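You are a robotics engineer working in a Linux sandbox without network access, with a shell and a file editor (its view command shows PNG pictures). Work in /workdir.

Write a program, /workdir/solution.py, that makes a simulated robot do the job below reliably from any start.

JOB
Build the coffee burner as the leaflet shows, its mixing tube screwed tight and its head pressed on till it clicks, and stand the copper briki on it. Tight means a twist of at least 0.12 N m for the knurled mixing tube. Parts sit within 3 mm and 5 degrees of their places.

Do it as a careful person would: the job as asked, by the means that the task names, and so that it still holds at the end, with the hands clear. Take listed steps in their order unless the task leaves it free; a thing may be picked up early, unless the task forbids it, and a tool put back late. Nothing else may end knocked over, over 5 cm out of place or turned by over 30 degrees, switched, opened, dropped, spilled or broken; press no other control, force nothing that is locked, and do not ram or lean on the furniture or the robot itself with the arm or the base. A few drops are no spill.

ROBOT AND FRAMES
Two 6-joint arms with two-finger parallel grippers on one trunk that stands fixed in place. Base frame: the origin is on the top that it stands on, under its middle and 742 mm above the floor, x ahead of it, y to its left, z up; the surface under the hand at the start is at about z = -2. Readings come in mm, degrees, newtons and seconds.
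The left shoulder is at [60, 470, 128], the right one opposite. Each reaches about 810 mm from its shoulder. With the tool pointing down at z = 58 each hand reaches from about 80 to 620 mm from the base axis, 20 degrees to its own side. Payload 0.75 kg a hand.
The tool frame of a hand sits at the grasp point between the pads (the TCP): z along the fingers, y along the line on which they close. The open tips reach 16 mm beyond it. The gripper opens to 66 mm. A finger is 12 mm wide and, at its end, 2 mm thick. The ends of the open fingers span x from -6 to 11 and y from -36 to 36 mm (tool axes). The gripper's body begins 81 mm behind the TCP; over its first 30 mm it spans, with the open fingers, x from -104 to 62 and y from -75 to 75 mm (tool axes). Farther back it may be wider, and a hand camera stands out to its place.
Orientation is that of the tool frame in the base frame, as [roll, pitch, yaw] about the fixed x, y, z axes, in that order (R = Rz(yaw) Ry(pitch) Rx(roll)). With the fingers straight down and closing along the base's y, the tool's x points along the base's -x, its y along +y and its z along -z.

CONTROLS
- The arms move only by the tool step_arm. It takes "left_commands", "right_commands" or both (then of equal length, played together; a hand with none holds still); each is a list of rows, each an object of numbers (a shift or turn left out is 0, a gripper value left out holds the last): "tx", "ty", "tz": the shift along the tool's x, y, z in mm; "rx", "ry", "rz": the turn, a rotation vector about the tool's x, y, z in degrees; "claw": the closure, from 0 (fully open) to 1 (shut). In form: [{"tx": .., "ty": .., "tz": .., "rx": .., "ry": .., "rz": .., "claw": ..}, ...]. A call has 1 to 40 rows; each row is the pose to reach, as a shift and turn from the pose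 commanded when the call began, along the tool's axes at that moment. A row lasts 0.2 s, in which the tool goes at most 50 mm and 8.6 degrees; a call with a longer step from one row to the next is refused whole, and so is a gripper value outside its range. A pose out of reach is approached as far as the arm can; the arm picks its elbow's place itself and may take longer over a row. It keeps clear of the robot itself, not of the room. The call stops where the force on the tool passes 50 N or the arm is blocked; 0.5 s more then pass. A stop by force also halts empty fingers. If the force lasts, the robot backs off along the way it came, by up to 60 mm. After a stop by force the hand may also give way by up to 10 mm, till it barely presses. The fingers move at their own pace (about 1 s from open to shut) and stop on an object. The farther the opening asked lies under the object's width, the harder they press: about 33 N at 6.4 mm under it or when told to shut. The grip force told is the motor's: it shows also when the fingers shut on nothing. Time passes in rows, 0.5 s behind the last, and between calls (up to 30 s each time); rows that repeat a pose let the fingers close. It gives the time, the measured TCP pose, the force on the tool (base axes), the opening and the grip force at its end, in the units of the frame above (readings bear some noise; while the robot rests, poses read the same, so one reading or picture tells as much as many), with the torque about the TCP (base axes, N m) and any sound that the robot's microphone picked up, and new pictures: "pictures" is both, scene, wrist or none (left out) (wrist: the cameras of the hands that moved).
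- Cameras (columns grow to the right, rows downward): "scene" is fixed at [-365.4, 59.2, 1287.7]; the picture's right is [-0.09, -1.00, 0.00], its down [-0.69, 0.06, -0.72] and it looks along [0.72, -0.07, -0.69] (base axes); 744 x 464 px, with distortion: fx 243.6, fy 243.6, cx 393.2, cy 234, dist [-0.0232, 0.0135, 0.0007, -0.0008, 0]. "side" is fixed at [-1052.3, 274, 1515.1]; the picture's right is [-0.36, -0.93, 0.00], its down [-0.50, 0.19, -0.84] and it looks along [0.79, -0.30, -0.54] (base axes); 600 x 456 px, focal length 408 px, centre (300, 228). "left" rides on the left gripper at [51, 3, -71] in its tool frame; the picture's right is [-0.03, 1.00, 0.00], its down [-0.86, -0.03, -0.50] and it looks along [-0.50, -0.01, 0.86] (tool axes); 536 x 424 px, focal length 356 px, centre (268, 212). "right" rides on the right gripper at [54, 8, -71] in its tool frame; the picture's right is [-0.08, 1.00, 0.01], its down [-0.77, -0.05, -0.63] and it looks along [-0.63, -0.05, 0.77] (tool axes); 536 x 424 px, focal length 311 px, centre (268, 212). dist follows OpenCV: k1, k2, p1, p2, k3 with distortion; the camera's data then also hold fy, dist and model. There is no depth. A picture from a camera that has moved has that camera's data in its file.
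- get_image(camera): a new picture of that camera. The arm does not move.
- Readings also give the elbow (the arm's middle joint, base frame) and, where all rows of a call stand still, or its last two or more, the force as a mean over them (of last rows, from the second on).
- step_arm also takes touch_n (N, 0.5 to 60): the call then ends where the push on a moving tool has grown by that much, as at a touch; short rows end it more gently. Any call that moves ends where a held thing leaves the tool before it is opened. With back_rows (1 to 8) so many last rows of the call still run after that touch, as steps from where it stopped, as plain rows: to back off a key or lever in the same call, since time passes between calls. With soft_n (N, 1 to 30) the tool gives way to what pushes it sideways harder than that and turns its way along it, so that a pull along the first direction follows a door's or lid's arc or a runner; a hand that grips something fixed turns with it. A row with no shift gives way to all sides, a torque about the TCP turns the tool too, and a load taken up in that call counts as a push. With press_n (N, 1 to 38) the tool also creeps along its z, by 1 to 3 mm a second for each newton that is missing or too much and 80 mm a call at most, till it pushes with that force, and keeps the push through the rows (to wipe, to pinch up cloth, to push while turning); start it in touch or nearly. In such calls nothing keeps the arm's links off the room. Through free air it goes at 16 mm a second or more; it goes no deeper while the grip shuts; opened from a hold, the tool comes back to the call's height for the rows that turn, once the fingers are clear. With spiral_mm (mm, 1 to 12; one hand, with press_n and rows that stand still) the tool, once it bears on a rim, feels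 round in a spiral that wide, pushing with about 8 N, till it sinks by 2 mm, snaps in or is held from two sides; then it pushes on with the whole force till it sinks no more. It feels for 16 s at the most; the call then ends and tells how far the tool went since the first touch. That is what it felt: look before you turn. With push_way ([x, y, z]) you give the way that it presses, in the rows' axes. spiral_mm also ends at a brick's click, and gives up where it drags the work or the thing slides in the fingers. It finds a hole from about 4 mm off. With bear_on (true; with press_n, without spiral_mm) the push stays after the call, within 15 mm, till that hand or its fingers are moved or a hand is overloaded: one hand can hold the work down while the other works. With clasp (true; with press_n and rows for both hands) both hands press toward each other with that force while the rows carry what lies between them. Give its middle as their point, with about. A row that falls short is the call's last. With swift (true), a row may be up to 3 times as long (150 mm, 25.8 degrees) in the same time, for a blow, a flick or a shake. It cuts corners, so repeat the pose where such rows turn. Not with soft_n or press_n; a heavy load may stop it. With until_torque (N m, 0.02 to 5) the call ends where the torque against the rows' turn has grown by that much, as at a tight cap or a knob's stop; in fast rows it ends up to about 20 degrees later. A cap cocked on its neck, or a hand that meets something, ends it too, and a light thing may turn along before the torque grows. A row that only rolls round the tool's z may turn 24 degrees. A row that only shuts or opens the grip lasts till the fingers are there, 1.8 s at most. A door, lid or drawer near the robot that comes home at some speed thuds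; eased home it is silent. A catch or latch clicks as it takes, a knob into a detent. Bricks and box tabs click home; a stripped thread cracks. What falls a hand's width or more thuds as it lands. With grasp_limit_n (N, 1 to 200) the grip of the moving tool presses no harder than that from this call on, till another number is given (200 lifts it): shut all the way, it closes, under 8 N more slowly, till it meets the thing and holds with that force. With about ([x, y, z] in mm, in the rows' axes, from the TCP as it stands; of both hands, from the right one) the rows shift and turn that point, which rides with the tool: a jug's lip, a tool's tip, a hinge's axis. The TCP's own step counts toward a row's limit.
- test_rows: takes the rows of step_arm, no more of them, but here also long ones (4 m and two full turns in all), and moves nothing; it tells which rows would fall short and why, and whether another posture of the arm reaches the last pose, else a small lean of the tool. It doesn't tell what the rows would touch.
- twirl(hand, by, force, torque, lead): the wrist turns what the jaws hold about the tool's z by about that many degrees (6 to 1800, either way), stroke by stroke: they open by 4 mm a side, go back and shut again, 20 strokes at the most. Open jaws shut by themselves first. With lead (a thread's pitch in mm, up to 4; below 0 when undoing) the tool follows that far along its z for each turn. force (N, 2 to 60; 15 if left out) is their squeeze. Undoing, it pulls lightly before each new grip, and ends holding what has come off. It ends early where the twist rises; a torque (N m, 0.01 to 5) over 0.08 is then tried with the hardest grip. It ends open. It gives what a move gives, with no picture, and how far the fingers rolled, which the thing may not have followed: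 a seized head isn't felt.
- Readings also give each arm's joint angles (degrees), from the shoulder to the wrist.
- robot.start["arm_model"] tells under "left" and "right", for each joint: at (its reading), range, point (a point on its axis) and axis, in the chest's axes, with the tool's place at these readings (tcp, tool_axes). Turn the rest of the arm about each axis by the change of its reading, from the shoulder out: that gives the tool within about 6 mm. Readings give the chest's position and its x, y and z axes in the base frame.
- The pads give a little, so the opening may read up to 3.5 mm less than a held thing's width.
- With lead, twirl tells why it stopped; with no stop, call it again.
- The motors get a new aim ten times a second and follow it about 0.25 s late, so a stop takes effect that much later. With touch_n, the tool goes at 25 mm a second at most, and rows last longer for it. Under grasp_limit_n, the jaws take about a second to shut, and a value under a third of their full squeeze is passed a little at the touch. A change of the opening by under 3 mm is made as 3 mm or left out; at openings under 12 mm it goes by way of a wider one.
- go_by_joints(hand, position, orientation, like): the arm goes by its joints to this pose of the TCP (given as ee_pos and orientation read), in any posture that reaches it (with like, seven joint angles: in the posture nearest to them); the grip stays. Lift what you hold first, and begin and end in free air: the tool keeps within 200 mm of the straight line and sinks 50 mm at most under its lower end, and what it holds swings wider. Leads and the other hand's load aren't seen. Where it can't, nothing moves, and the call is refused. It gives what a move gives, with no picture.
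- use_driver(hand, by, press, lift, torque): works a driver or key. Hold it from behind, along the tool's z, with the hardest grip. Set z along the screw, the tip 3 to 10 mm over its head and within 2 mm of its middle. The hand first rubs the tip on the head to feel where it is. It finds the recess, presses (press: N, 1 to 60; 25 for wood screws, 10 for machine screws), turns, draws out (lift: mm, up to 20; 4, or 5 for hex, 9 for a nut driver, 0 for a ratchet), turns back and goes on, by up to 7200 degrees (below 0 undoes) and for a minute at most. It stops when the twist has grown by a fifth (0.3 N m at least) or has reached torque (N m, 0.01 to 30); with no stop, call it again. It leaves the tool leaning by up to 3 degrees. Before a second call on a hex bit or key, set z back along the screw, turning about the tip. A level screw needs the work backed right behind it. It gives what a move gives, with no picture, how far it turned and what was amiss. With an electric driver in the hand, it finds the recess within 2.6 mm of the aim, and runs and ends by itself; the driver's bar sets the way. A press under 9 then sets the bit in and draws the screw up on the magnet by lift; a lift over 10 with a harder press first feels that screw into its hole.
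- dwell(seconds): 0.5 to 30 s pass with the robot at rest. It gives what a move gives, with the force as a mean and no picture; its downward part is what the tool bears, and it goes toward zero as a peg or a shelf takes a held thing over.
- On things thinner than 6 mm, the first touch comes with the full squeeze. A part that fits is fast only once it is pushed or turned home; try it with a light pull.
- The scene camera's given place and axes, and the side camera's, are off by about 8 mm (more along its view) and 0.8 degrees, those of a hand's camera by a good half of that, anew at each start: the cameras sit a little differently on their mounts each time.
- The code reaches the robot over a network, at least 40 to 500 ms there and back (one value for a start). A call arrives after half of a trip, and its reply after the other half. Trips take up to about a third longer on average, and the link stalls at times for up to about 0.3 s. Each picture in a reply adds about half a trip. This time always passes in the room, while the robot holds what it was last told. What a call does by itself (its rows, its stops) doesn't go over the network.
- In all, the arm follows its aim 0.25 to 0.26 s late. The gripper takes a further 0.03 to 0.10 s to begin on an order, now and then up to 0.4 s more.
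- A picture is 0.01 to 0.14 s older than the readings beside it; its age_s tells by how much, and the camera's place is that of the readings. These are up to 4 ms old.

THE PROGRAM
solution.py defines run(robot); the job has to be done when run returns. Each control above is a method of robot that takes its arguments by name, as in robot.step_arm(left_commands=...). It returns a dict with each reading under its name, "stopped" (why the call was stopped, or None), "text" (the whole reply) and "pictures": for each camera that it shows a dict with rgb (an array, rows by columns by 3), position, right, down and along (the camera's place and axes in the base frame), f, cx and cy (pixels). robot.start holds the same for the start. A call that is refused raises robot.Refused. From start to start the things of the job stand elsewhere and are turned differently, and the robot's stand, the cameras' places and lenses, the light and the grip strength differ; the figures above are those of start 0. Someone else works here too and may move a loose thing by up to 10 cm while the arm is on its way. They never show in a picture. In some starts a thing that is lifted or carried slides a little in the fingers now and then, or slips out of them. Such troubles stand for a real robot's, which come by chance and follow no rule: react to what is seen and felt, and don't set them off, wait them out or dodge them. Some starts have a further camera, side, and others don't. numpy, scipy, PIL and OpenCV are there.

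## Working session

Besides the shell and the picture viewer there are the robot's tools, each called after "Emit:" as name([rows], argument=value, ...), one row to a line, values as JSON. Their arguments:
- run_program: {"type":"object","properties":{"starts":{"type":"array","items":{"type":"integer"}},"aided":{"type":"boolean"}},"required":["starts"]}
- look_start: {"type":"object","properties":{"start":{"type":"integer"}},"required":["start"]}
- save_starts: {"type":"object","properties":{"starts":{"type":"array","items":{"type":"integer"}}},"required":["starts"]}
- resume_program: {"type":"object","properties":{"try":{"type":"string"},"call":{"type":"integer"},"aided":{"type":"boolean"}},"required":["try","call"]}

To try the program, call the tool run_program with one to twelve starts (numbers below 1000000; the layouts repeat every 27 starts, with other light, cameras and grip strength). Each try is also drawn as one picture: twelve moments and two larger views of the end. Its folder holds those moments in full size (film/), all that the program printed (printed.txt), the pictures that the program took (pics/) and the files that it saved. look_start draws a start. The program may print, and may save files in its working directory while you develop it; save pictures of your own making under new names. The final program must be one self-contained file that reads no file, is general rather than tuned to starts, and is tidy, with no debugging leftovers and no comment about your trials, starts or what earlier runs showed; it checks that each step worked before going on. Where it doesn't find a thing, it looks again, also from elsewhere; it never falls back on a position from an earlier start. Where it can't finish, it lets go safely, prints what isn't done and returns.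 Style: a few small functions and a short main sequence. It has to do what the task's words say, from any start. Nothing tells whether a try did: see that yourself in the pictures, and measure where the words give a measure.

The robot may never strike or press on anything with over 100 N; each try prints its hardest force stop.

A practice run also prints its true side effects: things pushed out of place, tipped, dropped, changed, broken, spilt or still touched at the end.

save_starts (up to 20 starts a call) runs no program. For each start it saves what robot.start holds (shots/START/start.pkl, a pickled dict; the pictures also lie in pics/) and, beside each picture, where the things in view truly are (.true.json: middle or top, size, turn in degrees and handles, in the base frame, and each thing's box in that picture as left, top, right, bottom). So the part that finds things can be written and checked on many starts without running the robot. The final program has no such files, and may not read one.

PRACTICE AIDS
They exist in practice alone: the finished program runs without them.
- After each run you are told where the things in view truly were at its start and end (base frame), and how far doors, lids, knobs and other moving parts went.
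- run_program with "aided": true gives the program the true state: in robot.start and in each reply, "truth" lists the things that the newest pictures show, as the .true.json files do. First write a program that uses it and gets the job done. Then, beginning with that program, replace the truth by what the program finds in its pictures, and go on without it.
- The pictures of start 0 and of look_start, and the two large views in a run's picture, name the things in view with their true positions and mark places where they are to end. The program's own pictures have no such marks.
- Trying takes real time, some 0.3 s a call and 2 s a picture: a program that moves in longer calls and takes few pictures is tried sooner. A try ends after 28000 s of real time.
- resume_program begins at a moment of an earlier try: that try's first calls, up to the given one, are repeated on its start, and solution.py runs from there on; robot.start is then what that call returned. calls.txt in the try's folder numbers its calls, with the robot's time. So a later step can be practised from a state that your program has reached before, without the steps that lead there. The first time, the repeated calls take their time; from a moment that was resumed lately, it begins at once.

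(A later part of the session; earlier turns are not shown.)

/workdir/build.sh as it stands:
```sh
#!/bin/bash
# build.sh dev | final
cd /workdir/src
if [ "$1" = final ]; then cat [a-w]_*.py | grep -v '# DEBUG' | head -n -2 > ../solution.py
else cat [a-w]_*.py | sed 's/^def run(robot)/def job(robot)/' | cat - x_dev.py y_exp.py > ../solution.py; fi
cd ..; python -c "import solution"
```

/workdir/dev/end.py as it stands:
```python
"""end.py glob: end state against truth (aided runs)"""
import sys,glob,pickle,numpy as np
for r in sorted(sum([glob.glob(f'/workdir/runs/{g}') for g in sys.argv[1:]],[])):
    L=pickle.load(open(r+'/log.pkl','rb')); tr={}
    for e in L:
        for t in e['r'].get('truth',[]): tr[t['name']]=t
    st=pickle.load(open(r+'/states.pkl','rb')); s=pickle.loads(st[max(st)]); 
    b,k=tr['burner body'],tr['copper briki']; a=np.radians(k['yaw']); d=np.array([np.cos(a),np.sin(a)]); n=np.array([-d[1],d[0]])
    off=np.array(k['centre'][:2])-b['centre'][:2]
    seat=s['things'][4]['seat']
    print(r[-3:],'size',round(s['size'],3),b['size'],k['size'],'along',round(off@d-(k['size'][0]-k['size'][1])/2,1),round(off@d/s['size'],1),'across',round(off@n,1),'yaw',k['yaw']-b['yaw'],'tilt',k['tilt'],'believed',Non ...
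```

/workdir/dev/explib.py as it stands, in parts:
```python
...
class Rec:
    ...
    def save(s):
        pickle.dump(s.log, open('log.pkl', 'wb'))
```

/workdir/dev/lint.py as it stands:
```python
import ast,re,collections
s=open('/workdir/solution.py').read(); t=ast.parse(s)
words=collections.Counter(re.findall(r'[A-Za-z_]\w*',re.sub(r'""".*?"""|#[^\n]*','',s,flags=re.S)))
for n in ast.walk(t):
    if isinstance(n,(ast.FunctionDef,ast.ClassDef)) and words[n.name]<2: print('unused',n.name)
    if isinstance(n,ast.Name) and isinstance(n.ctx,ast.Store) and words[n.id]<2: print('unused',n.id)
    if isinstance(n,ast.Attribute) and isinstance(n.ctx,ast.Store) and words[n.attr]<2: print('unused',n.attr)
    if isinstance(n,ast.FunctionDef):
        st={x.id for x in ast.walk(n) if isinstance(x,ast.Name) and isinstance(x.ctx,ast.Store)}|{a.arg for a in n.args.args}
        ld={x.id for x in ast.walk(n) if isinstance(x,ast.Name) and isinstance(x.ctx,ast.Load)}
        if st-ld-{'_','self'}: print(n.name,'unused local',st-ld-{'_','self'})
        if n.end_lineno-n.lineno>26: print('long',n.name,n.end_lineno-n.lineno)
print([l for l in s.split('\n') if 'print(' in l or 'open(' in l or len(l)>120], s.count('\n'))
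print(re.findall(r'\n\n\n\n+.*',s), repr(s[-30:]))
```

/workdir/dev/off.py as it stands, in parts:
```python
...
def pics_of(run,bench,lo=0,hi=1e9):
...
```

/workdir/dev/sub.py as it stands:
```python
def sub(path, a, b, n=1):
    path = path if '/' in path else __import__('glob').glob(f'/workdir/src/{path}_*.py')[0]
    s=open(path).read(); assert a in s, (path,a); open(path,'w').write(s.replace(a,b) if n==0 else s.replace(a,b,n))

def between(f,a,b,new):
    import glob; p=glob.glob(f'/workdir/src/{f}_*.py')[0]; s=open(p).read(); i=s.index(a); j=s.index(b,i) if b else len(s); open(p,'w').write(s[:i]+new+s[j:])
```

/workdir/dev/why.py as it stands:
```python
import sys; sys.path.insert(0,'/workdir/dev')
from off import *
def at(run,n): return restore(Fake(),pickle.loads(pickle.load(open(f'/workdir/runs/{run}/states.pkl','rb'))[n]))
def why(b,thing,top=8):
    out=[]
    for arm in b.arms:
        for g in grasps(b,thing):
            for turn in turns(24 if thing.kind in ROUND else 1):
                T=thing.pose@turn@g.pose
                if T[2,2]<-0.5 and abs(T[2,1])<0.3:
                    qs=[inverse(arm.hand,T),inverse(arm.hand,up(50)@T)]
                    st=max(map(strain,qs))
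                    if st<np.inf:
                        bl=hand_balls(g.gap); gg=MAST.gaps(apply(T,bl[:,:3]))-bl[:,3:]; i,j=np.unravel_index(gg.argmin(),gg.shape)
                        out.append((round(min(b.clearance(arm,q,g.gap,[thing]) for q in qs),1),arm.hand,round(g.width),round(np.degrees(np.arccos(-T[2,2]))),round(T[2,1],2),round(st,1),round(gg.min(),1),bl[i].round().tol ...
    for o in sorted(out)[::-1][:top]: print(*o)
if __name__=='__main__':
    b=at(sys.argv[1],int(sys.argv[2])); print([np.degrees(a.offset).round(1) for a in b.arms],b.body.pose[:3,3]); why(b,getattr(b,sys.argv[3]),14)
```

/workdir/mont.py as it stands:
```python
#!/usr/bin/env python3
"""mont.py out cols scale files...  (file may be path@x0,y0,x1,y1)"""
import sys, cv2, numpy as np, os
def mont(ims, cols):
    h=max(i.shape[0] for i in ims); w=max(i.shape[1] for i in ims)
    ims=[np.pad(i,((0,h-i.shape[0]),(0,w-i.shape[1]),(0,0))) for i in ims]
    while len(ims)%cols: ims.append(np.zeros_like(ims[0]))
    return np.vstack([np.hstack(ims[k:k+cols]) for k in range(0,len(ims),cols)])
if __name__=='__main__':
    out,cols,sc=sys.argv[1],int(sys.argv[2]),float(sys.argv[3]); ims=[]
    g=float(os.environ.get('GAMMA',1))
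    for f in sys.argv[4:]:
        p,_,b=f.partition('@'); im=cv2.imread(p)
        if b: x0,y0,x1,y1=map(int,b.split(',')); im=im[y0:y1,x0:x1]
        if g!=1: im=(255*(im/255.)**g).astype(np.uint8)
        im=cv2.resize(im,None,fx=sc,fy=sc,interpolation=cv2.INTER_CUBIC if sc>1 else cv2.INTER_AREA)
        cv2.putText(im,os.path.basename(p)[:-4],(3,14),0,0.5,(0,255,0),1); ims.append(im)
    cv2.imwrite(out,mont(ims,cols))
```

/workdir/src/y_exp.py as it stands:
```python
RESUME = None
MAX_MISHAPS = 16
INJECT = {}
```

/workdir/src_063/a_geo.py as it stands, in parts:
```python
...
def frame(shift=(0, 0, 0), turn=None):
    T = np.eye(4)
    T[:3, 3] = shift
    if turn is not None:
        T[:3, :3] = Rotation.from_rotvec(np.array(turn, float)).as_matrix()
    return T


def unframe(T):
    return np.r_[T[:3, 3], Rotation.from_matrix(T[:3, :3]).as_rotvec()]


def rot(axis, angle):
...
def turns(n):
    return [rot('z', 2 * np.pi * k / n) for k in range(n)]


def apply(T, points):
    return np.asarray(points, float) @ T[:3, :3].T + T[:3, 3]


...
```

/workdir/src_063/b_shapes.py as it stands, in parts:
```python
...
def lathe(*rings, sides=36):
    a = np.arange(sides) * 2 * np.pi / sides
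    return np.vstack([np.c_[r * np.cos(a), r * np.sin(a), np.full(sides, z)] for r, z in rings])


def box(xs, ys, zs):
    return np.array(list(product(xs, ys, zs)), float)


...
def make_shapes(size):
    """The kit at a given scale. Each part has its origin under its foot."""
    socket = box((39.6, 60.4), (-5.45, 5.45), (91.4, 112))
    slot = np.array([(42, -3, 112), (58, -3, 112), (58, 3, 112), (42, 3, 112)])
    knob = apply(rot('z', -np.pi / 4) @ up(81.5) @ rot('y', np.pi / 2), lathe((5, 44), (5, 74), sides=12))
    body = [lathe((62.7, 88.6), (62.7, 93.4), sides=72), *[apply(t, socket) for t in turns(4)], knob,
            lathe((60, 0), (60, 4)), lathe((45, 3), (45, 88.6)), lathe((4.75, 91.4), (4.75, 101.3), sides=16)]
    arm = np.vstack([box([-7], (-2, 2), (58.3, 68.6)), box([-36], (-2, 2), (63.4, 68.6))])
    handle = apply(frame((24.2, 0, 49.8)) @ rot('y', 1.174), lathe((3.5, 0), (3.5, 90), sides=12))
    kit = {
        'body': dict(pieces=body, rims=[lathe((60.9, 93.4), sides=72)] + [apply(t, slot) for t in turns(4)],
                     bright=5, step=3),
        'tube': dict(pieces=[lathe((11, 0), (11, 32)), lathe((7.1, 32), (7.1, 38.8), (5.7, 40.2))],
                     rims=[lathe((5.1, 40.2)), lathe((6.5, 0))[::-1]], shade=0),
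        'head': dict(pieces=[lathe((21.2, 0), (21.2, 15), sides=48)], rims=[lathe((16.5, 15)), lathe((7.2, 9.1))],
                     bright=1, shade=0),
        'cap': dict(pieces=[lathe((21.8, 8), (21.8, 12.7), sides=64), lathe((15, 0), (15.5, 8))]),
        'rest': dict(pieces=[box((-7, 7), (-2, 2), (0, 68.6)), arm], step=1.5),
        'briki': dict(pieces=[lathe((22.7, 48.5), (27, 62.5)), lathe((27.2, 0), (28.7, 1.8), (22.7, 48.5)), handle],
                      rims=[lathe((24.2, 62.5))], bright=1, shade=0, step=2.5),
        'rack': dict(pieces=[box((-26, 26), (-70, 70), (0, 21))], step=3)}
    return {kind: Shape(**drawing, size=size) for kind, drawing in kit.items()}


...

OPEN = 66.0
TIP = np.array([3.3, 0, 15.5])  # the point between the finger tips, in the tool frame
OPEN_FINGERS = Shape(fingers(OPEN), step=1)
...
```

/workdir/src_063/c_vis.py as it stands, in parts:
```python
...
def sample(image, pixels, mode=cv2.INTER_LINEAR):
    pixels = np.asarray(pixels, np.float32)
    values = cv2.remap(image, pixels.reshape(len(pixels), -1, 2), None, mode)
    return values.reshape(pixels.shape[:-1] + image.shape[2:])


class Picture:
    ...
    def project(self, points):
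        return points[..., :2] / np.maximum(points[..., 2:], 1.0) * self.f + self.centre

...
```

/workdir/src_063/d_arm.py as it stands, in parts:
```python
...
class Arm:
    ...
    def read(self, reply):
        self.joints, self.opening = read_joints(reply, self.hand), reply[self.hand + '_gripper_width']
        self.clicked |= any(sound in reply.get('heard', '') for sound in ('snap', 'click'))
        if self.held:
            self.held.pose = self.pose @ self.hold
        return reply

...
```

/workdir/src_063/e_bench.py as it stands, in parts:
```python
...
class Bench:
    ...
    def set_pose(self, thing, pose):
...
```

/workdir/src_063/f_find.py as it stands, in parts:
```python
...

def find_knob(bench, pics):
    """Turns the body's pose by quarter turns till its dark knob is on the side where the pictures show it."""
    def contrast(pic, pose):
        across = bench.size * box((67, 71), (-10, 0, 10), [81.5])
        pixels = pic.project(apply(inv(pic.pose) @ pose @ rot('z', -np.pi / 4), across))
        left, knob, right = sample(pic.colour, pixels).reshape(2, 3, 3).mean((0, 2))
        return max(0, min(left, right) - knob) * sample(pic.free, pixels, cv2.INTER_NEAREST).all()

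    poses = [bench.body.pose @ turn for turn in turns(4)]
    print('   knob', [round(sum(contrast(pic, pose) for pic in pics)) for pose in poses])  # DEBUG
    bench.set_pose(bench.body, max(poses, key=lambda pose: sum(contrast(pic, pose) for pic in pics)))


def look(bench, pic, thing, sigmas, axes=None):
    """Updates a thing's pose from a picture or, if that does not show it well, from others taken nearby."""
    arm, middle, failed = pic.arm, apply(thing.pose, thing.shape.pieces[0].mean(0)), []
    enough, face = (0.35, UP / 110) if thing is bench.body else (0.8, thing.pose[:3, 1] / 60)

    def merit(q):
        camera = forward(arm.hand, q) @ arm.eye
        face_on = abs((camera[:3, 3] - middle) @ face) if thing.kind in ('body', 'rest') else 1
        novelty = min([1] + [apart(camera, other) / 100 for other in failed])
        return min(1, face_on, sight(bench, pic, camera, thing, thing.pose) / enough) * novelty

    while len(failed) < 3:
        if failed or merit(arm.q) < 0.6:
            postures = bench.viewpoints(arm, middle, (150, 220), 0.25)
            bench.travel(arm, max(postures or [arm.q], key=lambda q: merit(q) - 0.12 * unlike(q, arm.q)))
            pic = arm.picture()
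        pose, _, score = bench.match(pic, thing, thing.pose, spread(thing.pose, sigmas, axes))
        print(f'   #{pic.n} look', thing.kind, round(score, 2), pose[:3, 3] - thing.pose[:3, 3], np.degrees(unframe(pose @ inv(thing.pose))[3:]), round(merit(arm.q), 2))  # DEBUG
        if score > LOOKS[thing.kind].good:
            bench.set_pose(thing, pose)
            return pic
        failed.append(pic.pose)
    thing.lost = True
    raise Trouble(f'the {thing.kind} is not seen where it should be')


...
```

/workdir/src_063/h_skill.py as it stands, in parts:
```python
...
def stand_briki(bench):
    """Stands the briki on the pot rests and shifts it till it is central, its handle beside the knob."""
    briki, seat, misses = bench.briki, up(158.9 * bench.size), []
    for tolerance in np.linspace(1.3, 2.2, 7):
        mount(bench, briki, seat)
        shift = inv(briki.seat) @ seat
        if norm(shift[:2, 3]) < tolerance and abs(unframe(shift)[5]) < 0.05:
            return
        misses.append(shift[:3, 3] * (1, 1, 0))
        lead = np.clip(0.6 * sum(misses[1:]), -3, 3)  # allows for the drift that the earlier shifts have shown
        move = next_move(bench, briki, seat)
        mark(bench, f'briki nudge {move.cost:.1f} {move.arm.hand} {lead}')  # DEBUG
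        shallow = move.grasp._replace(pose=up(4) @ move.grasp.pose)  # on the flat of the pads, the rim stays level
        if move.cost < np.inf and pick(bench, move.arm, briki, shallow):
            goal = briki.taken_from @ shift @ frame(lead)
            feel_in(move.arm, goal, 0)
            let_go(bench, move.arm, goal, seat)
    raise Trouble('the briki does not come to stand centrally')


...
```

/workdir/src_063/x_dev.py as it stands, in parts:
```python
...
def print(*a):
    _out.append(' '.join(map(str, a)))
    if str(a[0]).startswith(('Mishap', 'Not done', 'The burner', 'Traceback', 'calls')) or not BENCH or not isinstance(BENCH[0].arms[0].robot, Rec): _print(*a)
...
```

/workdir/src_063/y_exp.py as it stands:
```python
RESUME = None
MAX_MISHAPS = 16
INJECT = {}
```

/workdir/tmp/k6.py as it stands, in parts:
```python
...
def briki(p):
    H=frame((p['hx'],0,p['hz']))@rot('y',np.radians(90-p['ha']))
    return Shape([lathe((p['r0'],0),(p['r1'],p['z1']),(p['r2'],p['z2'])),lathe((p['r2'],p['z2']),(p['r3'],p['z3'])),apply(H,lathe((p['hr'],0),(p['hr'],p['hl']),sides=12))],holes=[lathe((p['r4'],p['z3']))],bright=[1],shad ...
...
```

```bash
cd /workdir; python - <<'E'
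import sys; sys.path.insert(0,'dev')
from sub import *
sub('b',"    handle = apply(frame((24.2, 0, 49.8)) @ rot('y', 1.174), lathe((3.5, 0), (3.5, 90), sides=12))","    handle = apply(HANDLE, lathe((3.5, 0), (3.5, 90), sides=12))")
sub('b',"OPEN = 66.0\n","HANDLE = frame((24.2, 0, 49.8)) @ rot('y', 1.174)  # where the handle leaves the briki\nOPEN = 66.0\n")
sub('f',"def look(bench, pic, thing, sigmas",'''def find_handle(bench, pics):
    """Turns the briki's pose about its axis if the pictures show its brass handle elsewhere."""
    across = bench.size * apply(HANDLE, box([0], (-8, 0, 8), range(12, 90, 6))).reshape(3, -1, 3)

    def evidence(pic, pose):
        pixels = pic.project(apply(inv(pic.pose) @ pose, across))
        left, handle, right = sample(pic.colour, pixels) @ (0.6, 0.6, -1)
        return ((handle > np.maximum(left, right) + 10) - 0.35) @ sample(pic.free, pixels, cv2.INTER_NEAREST).all(0)

    poses = [bench.briki.pose @ turn for turn in turns(120)]
    scores = np.array([sum(evidence(pic, pose) for pic in pics) for pose in poses])
    print('   handle', scores[[-1, 0, 1]].max().round(1), scores.max().round(1), 3 * scores.argmax())  # DEBUG
    if scores.max() > scores[[-1, 0, 1]].max() + 2:
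        bench.briki.pose = poses[scores.argmax()]


def look(bench, pic, thing, sigmas''')
sub('f',"""            bench.set_pose(thing, pose)
            return pic
""","""            bench.set_pose(thing, pose)
            if thing is bench.briki:
                find_handle(bench, [pic])
            return pic
""")
sub('f',"""                find_knob(bench, pics)
    except""","""                find_knob(bench, pics)
            if thing is bench.briki:
                find_handle(bench, pics)
    except""")
sub('h',"if norm(shift[:2, 3]) < tolerance and abs(unframe(shift)[5]) < 0.05:","if norm(shift[:2, 3]) < tolerance and abs(unframe(shift)[5]) < tolerance / 40:")
E
./build.sh; cat > tmp/t12.py <<'E'
import sys,time; sys.path.insert(0,'/workdir/dev')
from why import *
run='063_start343'
b=at(run,95); pics=pics_of(run,b,1,34); print(len(pics)); t=time.time()
find_handle(b,pics); print(np.degrees(unframe(b.briki.pose)[5]),time.time()-t)
E
python tmp/t12.py; grep -B3 -A3 '#672 look briki' runs/049_start284/out.txt; grep -A1 '#696 look briki' runs/049_start284/out.txt; tail -4 runs/049_start284/out.txt; python dev/end.py '049_start284'; python dev/ms.py 049_284:672,696
```

```text
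14
7.5872398849679525 0.1226348876953125
   sunk 0
      #666 land 2.6 [0.9  1.12]
   #672 look body 0.9 [0.24 0.34 0.24] [-0.02  0.01  0.37] 1
   #672 look briki 0.73 [-0.11  6.21  0.17] [ 0.65 -0.29 -3.03] 1
   seat briki [-5.96  1.74  0.17  0.47  0.55 -3.02]
== #672 briki nudge 1.1 right
   #678 look briki 0.71 [-1.04  0.51 -0.09] [ 0.38  0.09 10.93] 1
   #696 look briki 0.68 [ 1.28  1.14 -0.18] [ 0.01 -0.01  4.54] 1
   seat briki [-0.7   1.57 -0.18  0.   -0.01  4.54]
   #749 look briki 0.84 [-0.11  0.18 -0.15] [ 0.1  -0.01  0.92] 1
   seat briki [-0.2  -0.05 -0.15  0.04  0.09  0.92]
The burner is built and the briki is on it.
calls 751 cpu 98284 size 1.023 [127.0, 127.0, 114.0] [141.0, 59.0, 89.0] along -0.2 39.9 across -0.6 yaw 1.0 tilt 0 believed [-2.000e-01 -1.000e-01  1.624e+02] {'foot_top_z': [154.0, 244.0]}
```

View /workdir/tmp/a.png

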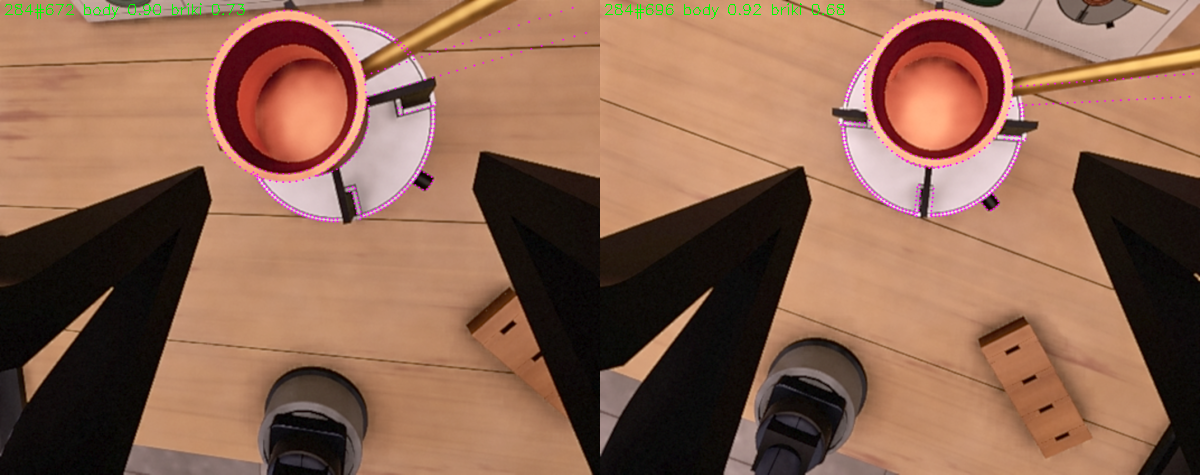

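```bash
cd /workdir; cp -r src src_064; ./build.sh final; python dev/lint.py; wc -l solution.py; grep -n 'DEBUG\|pickle\|open(' solution.py | head; cat dev/end.py; ls dev
```

```text
table_poses unused local {'score'}
unused run
long __init__ 28
long route 27
["            print('Mishap:', trouble)", "    print(f'Not done: {undone}' if undone else 'The burner is built and the briki is on it.')"] 1653
[] "ilt and the briki is on it.')\n"
1653 solution.py
"""end.py glob: end state against truth (aided runs)"""
import sys,glob,pickle,numpy as np
for r in sorted(sum([glob.glob(f'/workdir/runs/{g}') for g in sys.argv[1:]],[])):
    L=pickle.load(open(r+'/log.pkl','rb')); tr={}
    for e in L:
        for t in e['r'].get('truth',[]): tr[t['name']]=t
    st=pickle.load(open(r+'/states.pkl','rb')); s=pickle.loads(st[max(st)]); 
    b,k=tr['burner body'],tr['copper briki']; a=np.radians(k['yaw']); d=np.array([np.cos(a),np.sin(a)]); n=np.array([-d[1],d[0]])
    off=np.array(k['centre'][:2])-b['centre'][:2]
    seat=s['things'][4]['seat']
    print(r[-3:],'size',round(s['size'],3),b['size'],k['size'],'along',round(off@d-(k['size'][0]-k['size'][1])/2,1),round(off@d/s['size'],1),'across',round(off@n,1),'yaw',k['yaw']-b['yaw'],'tilt',k['tilt'],'believed',None if seat is None else seat[:3,3].round(1),{x:k[x] for x in k if x not in('name','centre','yaw','tilt','size','box')})
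bias.py
bk.py
brk.py
brk2.py
brk3.py
bside.py
cal.py
cat.sh
chk.py
det.py
det2.py
dr.py
drops.py
e2.py
e3.py
e4.py
end.py
err.py
explib.py
fp.py
hd.py
inh.py
inh2.py
inh3.py
inh4.py
inh5.py
ins.py
kin.py
knob.py
lag.py
lagfit.py
ld.py
lint.py
mc.py
meet.py
mot.py
moved.py
ms.py
o.sh
odd.py
off.py
ortho.py
plantest.py
ramp.py
refind.py
refit.py
rel.py
scn.py
sh.py
shapefit.py
shapes.py
slide.py
slips.py
sub.py
tight.py
top.py
tr.py
vis.py
why.py
y_inject.py
yaw.py
```

Emit:
run_program(starts=[344,345,346,347,348,349,350,351])

```text
start 344: the program ran to its end; ended at 1293 s after 716 calls; force stops 0; side effects: none; picture: runs/064_start344/film.png
truly, at the start (base frame, mm): burner body middle [167.0, 124.0, 51.0], turned 127.0 degrees; flame cap middle [221.0, -16.0, 1.0], turned -27.0 degrees; pot rest middle [28.0, -252.0, 34.0], turned -61.0 degrees; pot rest middle [60.0, -235.0, 34.0], turned -61.0 degrees; pot rest middle [92.0, -217.0, 34.0], turned -61.0 degrees; pot rest middle [124.0, -200.0, 34.0], turned -61.0 degrees; copper briki middle [31.0, -113.0, 38.0], turned -176.0 degrees; knurled mixing tube middle [58.0, 233.0, 6.0], turned -144.0 degrees; burner head middle [25.0, 322.0, 2.0], turned -115.0 degrees; leaflet middle [437.0, -12.0, 127.0], turned -89.0 degrees; pot rest rack middle [83.0, -239.0, 5.0], turned -61.0 degrees
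truly, at the end (base frame, mm): burner body middle [166.0, 126.0, 51.0], turned 126.0 degrees; flame cap middle [166.0, 125.0, 135.0], turned -20.0 degrees; pot rest middle [146.0, 155.0, 121.0], turned 126.0 degrees; pot rest middle [138.0, 104.0, 121.0], turned -144.0 degrees; pot rest middle [188.0, 99.0, 121.0], turned -54.0 degrees; pot rest middle [196.0, 146.0, 121.0], turned 36.0 degrees; copper briki middle [143.0, 157.0, 199.0], turned 126.0 degrees; knurled mixing tube middle [166.0, 126.0, 107.0], turned 105.0 degrees; burner head middle [166.0, 126.0, 127.0], turned 9.0 degrees; cappuccino cup middle [327.0, 515.0, 30.0], turned -71.0 degrees; pot rest rack middle [84.0, -238.0, 5.0], turned -61.0 degrees
The burner is built and the briki is on it.

start 345: the program ran to its end; ended at 1136 s after 702 calls; force stops 0; side effects: none; picture: runs/064_start345/film.png
truly, at the start (base frame, mm): burner body middle [159.0, 9.0, 51.0], turned -82.0 degrees; flame cap middle [260.0, 188.0, 2.0], turned -73.0 degrees; pot rest middle [226.0, -288.0, 34.0], turned -118.0 degrees; pot rest middle [257.0, -304.0, 34.0], turned -118.0 degrees; pot rest middle [288.0, -321.0, 34.0], turned -118.0 degrees; pot rest middle [319.0, -337.0, 34.0], turned -118.0 degrees; copper briki middle [96.0, -149.0, 39.0], turned -164.0 degrees; knurled mixing tube middle [9.0, 80.0, 7.0], turned 156.0 degrees; burner head middle [89.0, 259.0, 4.0], turned 117.0 degrees; pot rest rack middle [266.0, -325.0, 7.0], turned -118.0 degrees; cappuccino cup middle [550.0, 586.0, 31.0], turned -49.0 degrees; leaflet middle [497.0, 132.0, 134.0], turned -78.0 degrees; ouzo glass middle [609.0, -506.0, 49.0], turned -58.0 degrees
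truly, at the end (base frame, mm): burner body middle [108.0, 90.0, 51.0], turned -86.0 degrees; flame cap middle [108.0, 90.0, 132.0], turned -99.0 degrees; pot rest middle [141.0, 92.0, 118.0], turned 4.0 degrees; pot rest middle [74.0, 87.0, 119.0], turned -176.0 degrees; pot rest middle [110.0, 57.0, 118.0], turned -86.0 degrees; pot rest middle [105.0, 123.0, 118.0], turned 94.0 degrees; copper briki middle [105.0, 128.0, 193.0], turned 95.0 degrees; burner head middle [108.0, 90.0, 124.0], turned -87.0 degrees; pot rest rack middle [264.0, -328.0, 7.0], turned -118.0 degrees; cappuccino cup middle [550.0, 586.0, 31.0], turned -49.0 degrees
Mishap: the left arm fell short (out of reach)
Mishap: the body is not seen where it should be
The burner is built and the briki is on it.

start 346: the program ran to its end; ended at 1479 s after 850 calls; force stops 0; side effects: none; picture: runs/064_start346/film.png
truly, at the start (base frame, mm): burner body middle [163.0, 2.0, 57.0], turned -112.0 degrees; flame cap middle [262.0, 231.0, 5.0], turned -105.0 degrees; pot rest middle [155.0, -160.0, 39.0], turned -80.0 degrees; pot rest middle [192.0, -153.0, 39.0], turned -80.0 degrees; pot rest middle [230.0, -146.0, 39.0], turned -80.0 degrees; pot rest middle [268.0, -140.0, 39.0], turned -80.0 degrees; copper briki middle [315.0, -347.0, 44.0], turned -138.0 degrees; knurled mixing tube middle [178.0, 105.0, 10.0], turned 58.0 degrees; burner head middle [126.0, 223.0, 6.0], turned -170.0 degrees; leaflet middle [443.0, 69.0, 130.0], turned -100.0 degrees; pot rest rack middle [214.0, -165.0, 9.0], turned -80.0 degrees
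truly, at the end (base frame, mm): burner body middle [162.0, 5.0, 57.0], turned -112.0 degrees; flame cap middle [163.0, 5.0, 147.0], turned 114.0 degrees; pot rest middle [196.0, -8.0, 131.0], turned -22.0 degrees; pot rest middle [129.0, 20.0, 131.0], turned 158.0 degrees; pot rest middle [176.0, 38.0, 131.0], turned 68.0 degrees; pot rest middle [149.0, -29.0, 131.0], turned -112.0 degrees; copper briki middle [180.0, 45.0, 214.0], turned 68.0 degrees; knurled mixing tube middle [162.0, 5.0, 117.0], turned 17.0 degrees; burner head middle [162.0, 5.0, 138.0], turned 60.0 degrees; pot rest rack middle [213.0, -169.0, 9.0], turned -79.0 degrees
Mishap: the cap slipped out of the fingers
Mishap: the rest slipped out of the fingers
Mishap: the rest is not seen where it should be
Mishap: no grasp suited the rest as it was
The burner is built and the briki is on it.

start 347: the program ran to its end; ended at 1293 s after 679 calls; force stops 0; side effects: none; picture: runs/064_start347/film.png
truly, at the start (base frame, mm): burner body middle [214.0, -58.0, 48.0], turned -103.0 degrees; flame cap middle [-48.0, 111.0, -3.0], turned -34.0 degrees; pot rest middle [265.0, -265.0, 30.0], turned 121.0 degrees; pot rest middle [233.0, -284.0, 30.0], turned 121.0 degrees; pot rest middle [202.0, -303.0, 30.0], turned 121.0 degrees; pot rest middle [170.0, -322.0, 30.0], turned 121.0 degrees; copper briki middle [11.0, -144.0, 35.0], turned 171.0 degrees; knurled mixing tube middle [204.0, 70.0, 2.0], turned -3.0 degrees; burner head middle [196.0, 201.0, -2.0], turned 117.0 degrees; cappuccino cup middle [444.0, 462.0, 27.0], turned -123.0 degrees; pot rest rack middle [210.0, -281.0, 1.0], turned 121.0 degrees; ouzo glass middle [563.0, -498.0, 40.0], turned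 -92.0 degrees; wine jug middle [396.0, 822.0, 45.0], turned -31.0 degrees; leaflet middle [483.0, 99.0, 113.0], turned -79.0 degrees
truly, at the end (base frame, mm): burner body middle [213.0, -59.0, 48.0], turned -104.0 degrees; flame cap middle [214.0, -59.0, 134.0], turned -109.0 degrees; pot rest middle [248.0, -67.0, 119.0], turned -14.0 degrees; pot rest middle [222.0, -25.0, 119.0], turned 76.0 degrees; pot rest middle [179.0, -50.0, 119.0], turned 166.0 degrees; pot rest middle [205.0, -93.0, 119.0], turned -104.0 degrees; copper briki middle [204.0, -99.0, 199.0], turned -104.0 degrees; knurled mixing tube middle [213.0, -59.0, 106.0], turned -166.0 degrees; burner head middle [213.0, -59.0, 126.0], turned -149.0 degrees; cappuccino cup middle [444.0, 462.0, 27.0], turned -123.0 degrees; pot rest rack middle [209.0, -282.0, 1.0], turned 120.0 degrees; ouzo glass middle [563.0, -498.0, 40.0], turned -92.0 degrees
The burner is built and the briki is on it.

start 348: the program ran to its end; ended at 1281 s after 803 calls; force stops 0; side effects: none; picture: runs/064_start348/film.png
truly, at the start (base frame, mm): burner body middle [146.0, 38.0, 45.0], turned -99.0 degrees; flame cap middle [275.0, 301.0, -4.0], turned -141.0 degrees; pot rest middle [147.0, -331.0, 28.0], turned 84.0 degrees; pot rest middle [112.0, -328.0, 28.0], turned 84.0 degrees; pot rest middle [77.0, -324.0, 28.0], turned 84.0 degrees; pot rest middle [42.0, -321.0, 28.0], turned 84.0 degrees; copper briki middle [121.0, -118.0, 33.0], turned 26.0 degrees; knurled mixing tube middle [241.0, 116.0, 1.0], turned -108.0 degrees; burner head middle [13.0, -130.0, -3.0], turned 163.0 degrees; ouzo glass middle [470.0, -527.0, 41.0], turned -21.0 degrees; cappuccino cup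 middle [619.0, 507.0, 24.0], turned -98.0 degrees; pot rest rack middle [96.0, -312.0, 0.0], turned 84.0 degrees; leaflet middle [356.0, -60.0, 128.0], turned -101.0 degrees
truly, at the end (base frame, mm): burner body middle [148.0, 47.0, 45.0], turned -99.0 degrees; flame cap middle [148.0, 47.0, 127.0], turned 74.0 degrees; pot rest middle [143.0, 14.0, 113.0], turned -99.0 degrees; pot rest middle [181.0, 41.0, 113.0], turned -9.0 degrees; pot rest middle [115.0, 52.0, 113.0], turned 170.0 degrees; pot rest middle [154.0, 80.0, 113.0], turned 81.0 degrees; copper briki middle [142.0, 7.0, 189.0], turned -99.0 degrees; knurled mixing tube middle [148.0, 47.0, 100.0], turned 65.0 degrees; burner head middle [148.0, 47.0, 119.0], turned -117.0 degrees; ouzo glass middle [470.0, -527.0, 41.0], turned -21.0 degrees; pot rest rack middle [95.0, -315.0, 0.0], turned 84.0 degrees
Mishap: the tube is not seen where it should be
The burner is built and the briki is on it.

start 349: the program ran to its end; ended at 1317 s after 771 calls; force stops 0; side effects: none; picture: runs/064_start349/film.png
truly, at the start (base frame, mm): burner body middle [187.0, 122.0, 55.0], turned -179.0 degrees; flame cap middle [318.0, -108.0, 4.0], turned -170.0 degrees; pot rest middle [133.0, -236.0, 37.0], turned -167.0 degrees; pot rest middle [141.0, -272.0, 37.0], turned -167.0 degrees; pot rest middle [150.0, -307.0, 37.0], turned -167.0 degrees; pot rest middle [158.0, -343.0, 37.0], turned -167.0 degrees; copper briki middle [103.0, -112.0, 42.0], turned -2.0 degrees; knurled mixing tube middle [119.0, 358.0, 8.0], turned -162.0 degrees; burner head middle [318.0, 315.0, 5.0], turned -82.0 degrees; leaflet middle [515.0, 32.0, 127.0], turned -97.0 degrees; pot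 rest rack middle [131.0, -293.0, 8.0], turned -167.0 degrees
truly, at the end (base frame, mm): burner body middle [192.0, 118.0, 55.0], turned 178.0 degrees; flame cap middle [192.0, 119.0, 141.0], turned 175.0 degrees; pot rest middle [157.0, 119.0, 126.0], turned 178.0 degrees; pot rest middle [191.0, 83.0, 126.0], turned -90.0 degrees; pot rest middle [227.0, 116.0, 126.0], turned -2.0 degrees; pot rest middle [192.0, 153.0, 126.0], turned 88.0 degrees; copper briki middle [152.0, 118.0, 205.0], turned 178.0 degrees; knurled mixing tube middle [192.0, 118.0, 112.0], turned 36.0 degrees; burner head middle [192.0, 118.0, 132.0], turned -129.0 degrees; ouzo glass middle [436.0, -563.0, 50.0], turned -54.0 degrees; pot rest rack middle [129.0, -293.0, 8.0], turned -167.0 degrees
Mishap: the left arm fell short (out of reach)
Mishap: the left arm fell short (out of reach)
Mishap: the tube is not seen where it should be
The burner is built and the briki is on it.

start 350: the program ran to its end; ended at 1055 s after 606 calls; force stops 0; side effects: none; picture: runs/064_start350/film.png
truly, at the start (base frame, mm): burner body middle [260.0, 89.0, 58.0], turned 48.0 degrees; flame cap middle [59.0, 319.0, 4.0], turned 123.0 degrees; pot rest middle [223.0, -72.0, 39.0], turned -94.0 degrees; pot rest middle [262.0, -74.0, 39.0], turned -94.0 degrees; pot rest middle [300.0, -77.0, 39.0], turned -94.0 degrees; pot rest middle [339.0, -79.0, 39.0], turned -94.0 degrees; copper briki middle [230.0, -277.0, 44.0], turned -52.0 degrees; knurled mixing tube middle [283.0, 257.0, 9.0], turned 152.0 degrees; burner head middle [186.0, 263.0, 6.0], turned -148.0 degrees; pot rest rack middle [280.0, -91.0, 9.0], turned -94.0 degrees; leaflet middle [529.0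, 139.0, 123.0], turned -93.0 degrees
truly, at the end (base frame, mm): burner body middle [258.0, 92.0, 58.0], turned 43.0 degrees; flame cap middle [258.0, 92.0, 148.0], turned 45.0 degrees; pot rest middle [285.0, 117.0, 132.0], turned 43.0 degrees; pot rest middle [233.0, 119.0, 132.0], turned 133.0 degrees; pot rest middle [231.0, 67.0, 132.0], turned -137.0 degrees; pot rest middle [283.0, 65.0, 132.0], turned -47.0 degrees; copper briki middle [290.0, 122.0, 215.0], turned 42.0 degrees; knurled mixing tube middle [258.0, 92.0, 118.0], turned 147.0 degrees; burner head middle [258.0, 92.0, 139.0], turned 75.0 degrees; ouzo glass middle [531.0, -516.0, 54.0], turned -40.0 degrees; cappuccino cup middle [553.0, 561.0, 33.0], turned -90.0 degrees
The burner is built and the briki is on it.

start 351: the program ran to its end; ended at 1059 s after 649 calls; force stops 0; side effects: none; picture: runs/064_start351/film.png
truly, at the start (base frame, mm): burner body middle [170.0, -102.0, 54.0], turned 7.0 degrees; flame cap middle [162.0, 67.0, 4.0], turned 47.0 degrees; pot rest middle [236.0, -480.0, 37.0], turned -16.0 degrees; pot rest middle [246.0, -445.0, 37.0], turned -16.0 degrees; pot rest middle [256.0, -410.0, 37.0], turned -16.0 degrees; pot rest middle [266.0, -375.0, 37.0], turned -16.0 degrees; copper briki middle [219.0, -239.0, 41.0], turned 60.0 degrees; knurled mixing tube middle [29.0, 266.0, 9.0], turned -158.0 degrees; burner head middle [66.0, 114.0, 5.0], turned 100.0 degrees; cappuccino cup middle [392.0, 437.0, 30.0], turned -64.0 degrees; wine jug middle [318.0, 773.0, 53.0], turned -26.0 degrees; pot rest rack middle [265.0, -431.0, 8.0], turned -16.0 degrees; leaflet middle [476.0, -108.0, 131.0], turned -64.0 degrees
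truly, at the end (base frame, mm): burner body middle [170.0, -103.0, 54.0], turned 6.0 degrees; flame cap middle [170.0, -102.0, 138.0], turned 39.0 degrees; pot rest middle [136.0, -105.0, 124.0], turned -174.0 degrees; pot rest middle [167.0, -68.0, 124.0], turned 96.0 degrees; pot rest middle [174.0, -137.0, 124.0], turned -84.0 degrees; copper briki middle [210.0, -97.0, 201.0], turned 8.0 degrees; knurled mixing tube middle [170.0, -103.0, 110.0], turned -125.0 degrees; burner head middle [170.0, -103.0, 130.0], turned 80.0 degrees; pot rest rack middle [264.0, -431.0, 8.0], turned -16.0 degrees; cappuccino cup middle [392.0, 437.0, 30.0], turned -64.0 degrees; wine jug middle [318.0, 773.0, 53.0], turned -26.0 degrees
Mishap: the briki is not seen where it should be
The burner is built and the briki is on it.
```

```bash
cd /workdir; cat dev/fp.py; for r in 345 346; do grep get_image runs/064_start$r/calls.txt | tail -16 | awk '{printf "%s ", $1}'; echo; done
```

```text
"""fp.py 057_302 n,n,.. : montage of a final-build run's pictures by call number"""
import sys,glob,os
run=sys.argv[1].replace('_','_start'); R=f'/workdir/runs/{run}'
calls=[int(l.split()[0]) for l in open(R+'/calls.txt') if 'get_image' in l]
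pics=sorted([p for p in glob.glob(R+'/pics/*.png') if not os.path.basename(p).startswith('000')],key=lambda p:int(os.path.basename(p).split('_')[0]))
print(len(calls),len(pics)); m=dict(zip(calls,pics)); ns=list(map(int,sys.argv[2].split(',')))
cols=2 if len(ns) in (2,4) else 3 if len(ns)<=9 else 4
os.system(f'cd /workdir; python mont.py tmp/a.png {cols} {1200/536/cols} '+' '.join(m[n] for n in ns))
577 590 593 602 633 637 647 660 661 665 668 670 684 686 697 700 
741 743 745 747 751 762 785 796 798 814 815 819 824 836 845 848 
```

View /workdir/runs/064_start346/film.png

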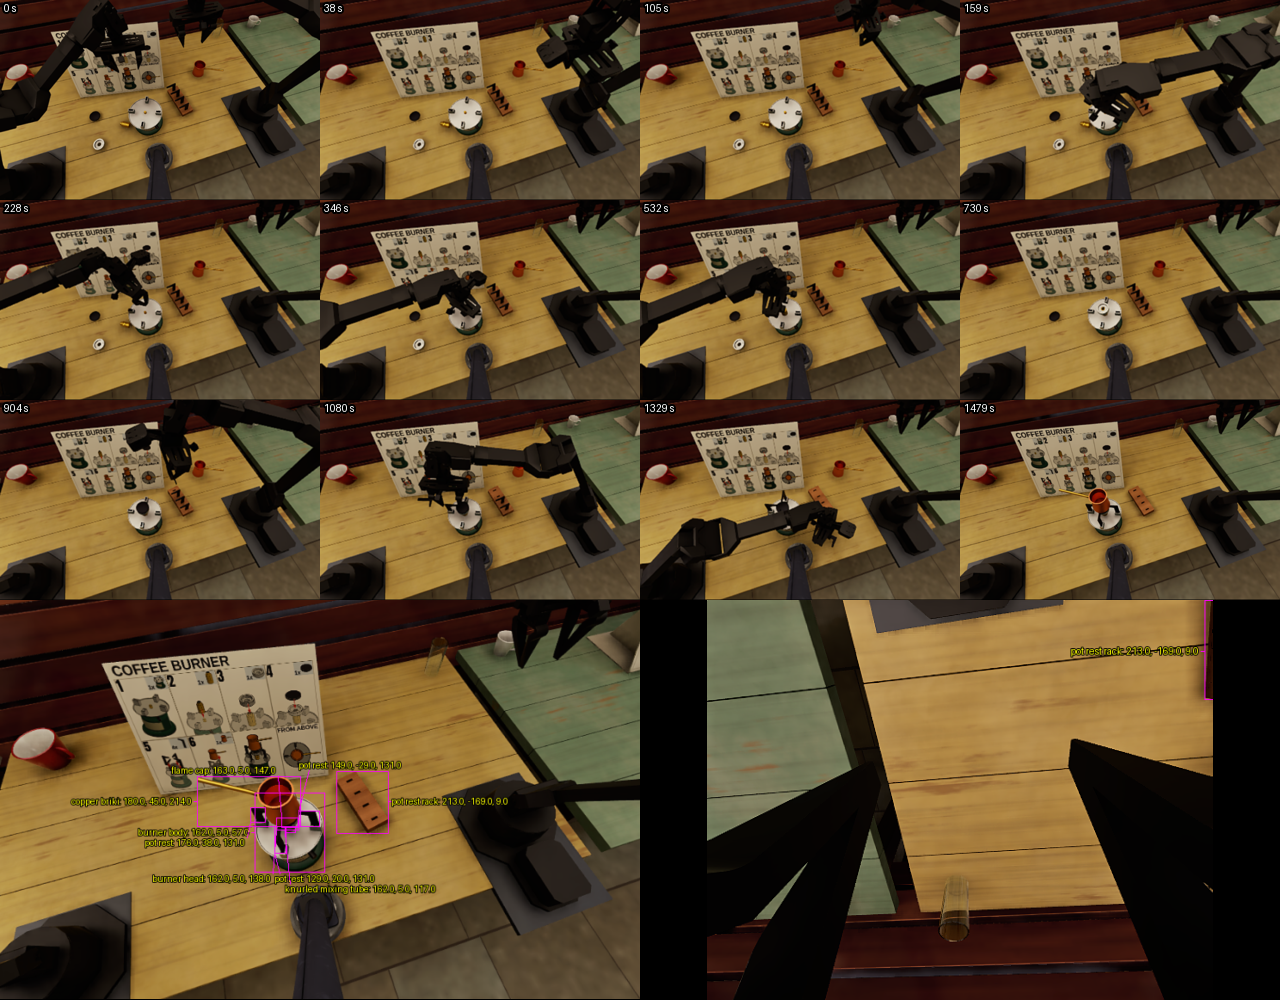

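```bash
cd /workdir; python dev/fp.py 064_346 815,819,824,848; cp tmp/a.png tmp/b.png; python dev/fp.py 064_345 661,665,668,700; python -c "
from PIL import Image
a,b=Image.open('tmp/a.png'),Image.open('tmp/b.png'); c=Image.new('RGB',(1600,633)); c.paste(b.resize((800,633)),(0,0)); c.paste(a.resize((800,633)),(800,0)); c.save('tmp/a.png')"
```

```text
148 148
100 100
```

View /workdir/tmp/a.png

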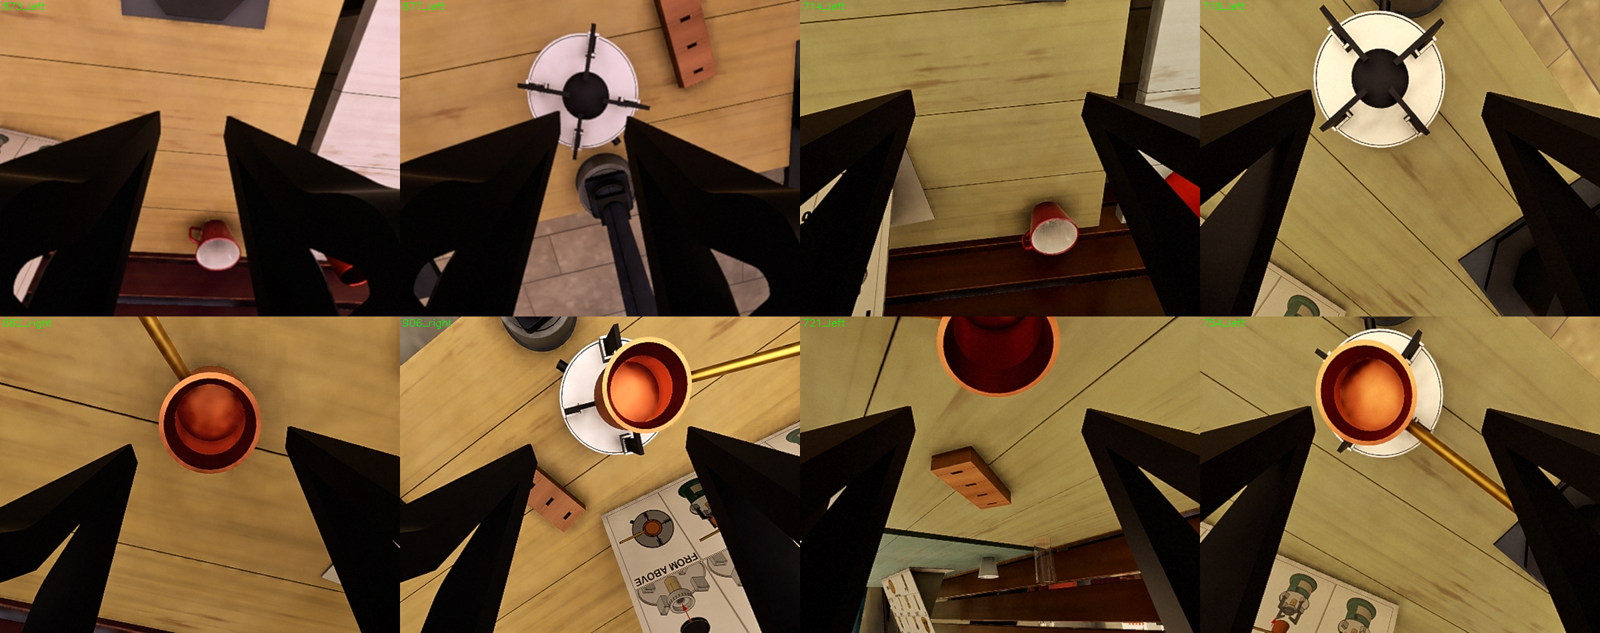

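```bash
cd /workdir; python - <<'E'
import glob,re,numpy as np
first,last,mid=[],[],[]
for r in sorted(glob.glob('runs/0[4-6]*')):
    try: t=open(r+'/out.txt').read()
    except: continue
    for m in re.finditer(r'(.*)\n   knob (\[.*\])',t):
        v=eval(m[2]); s=sorted(v)[::-1]
        (first if m[1].startswith('cal') else last if 'look body' in m[1] else mid).append((s[0],s[1],int(np.argmax(v)),r[5:8]+r[-3:]))
for name,L in(('first',first),('refind',mid),('above',last)):
    print(name,len(L),sorted(L)[:14]); print('  second',sorted(L,key=lambda x:-x[1]/max(1,x[0]))[:8]); print('  nonzero',sum(x[2]!=0 for x in L))
E
```

```text
first 81 [(137, 55, 0, '043267'), (427, 70, 0, '058310'), (441, 46, 0, '063343'), (463, 46, 0, '042262'), (501, 41, 0, '058311'), (502, 78, 3, '049284'), (519, 66, 0, '059313'), (539, 73, 0, '061332'), (573, 78, 0, '043269'), (586, 133, 0, '060321'), (590, 66, 0, '042259'), (598, 10, 0, '058307'), (608, 28, 0, '059316'), (609, 51, 0, '054291')]
  second [(137, 55, 0, '043267'), (586, 133, 0, '060321'), (619, 120, 0, '059318'), (427, 70, 0, '058310'), (502, 78, 3, '049284'), (625, 91, 0, '060326'), (573, 78, 0, '043269'), (539, 73, 0, '061332')]
  nonzero 1
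refind 1 [(90, 50, 3, '052291')]
  second [(90, 50, 3, '052291')]
  nonzero 1
above 77 [(0, 0, 0, '049281'), (0, 0, 0, '058309'), (22, 0, 0, '045272'), (46, 0, 0, '061334'), (47, 0, 0, '043271'), (47, 0, 0, '059316'), (49, 8, 0, '060325'), (54, 0, 0, '041252'), (54, 0, 0, '060326'), (58, 0, 0, '063340'), (58, 2, 0, '061330'), (61, 0, 0, '061333'), (61, 1, 0, '060327'), (61, 3, 0, '060321')]
  second [(82, 54, 0, '041254'), (80, 25, 0, '042258'), (68, 18, 0, '041257'), (69, 18, 0, '058305'), (49, 8, 0, '060325'), (74, 10, 0, '063338'), (74, 9, 0, '059312'), (83, 5, 0, '049284')]
  nonzero 0
```

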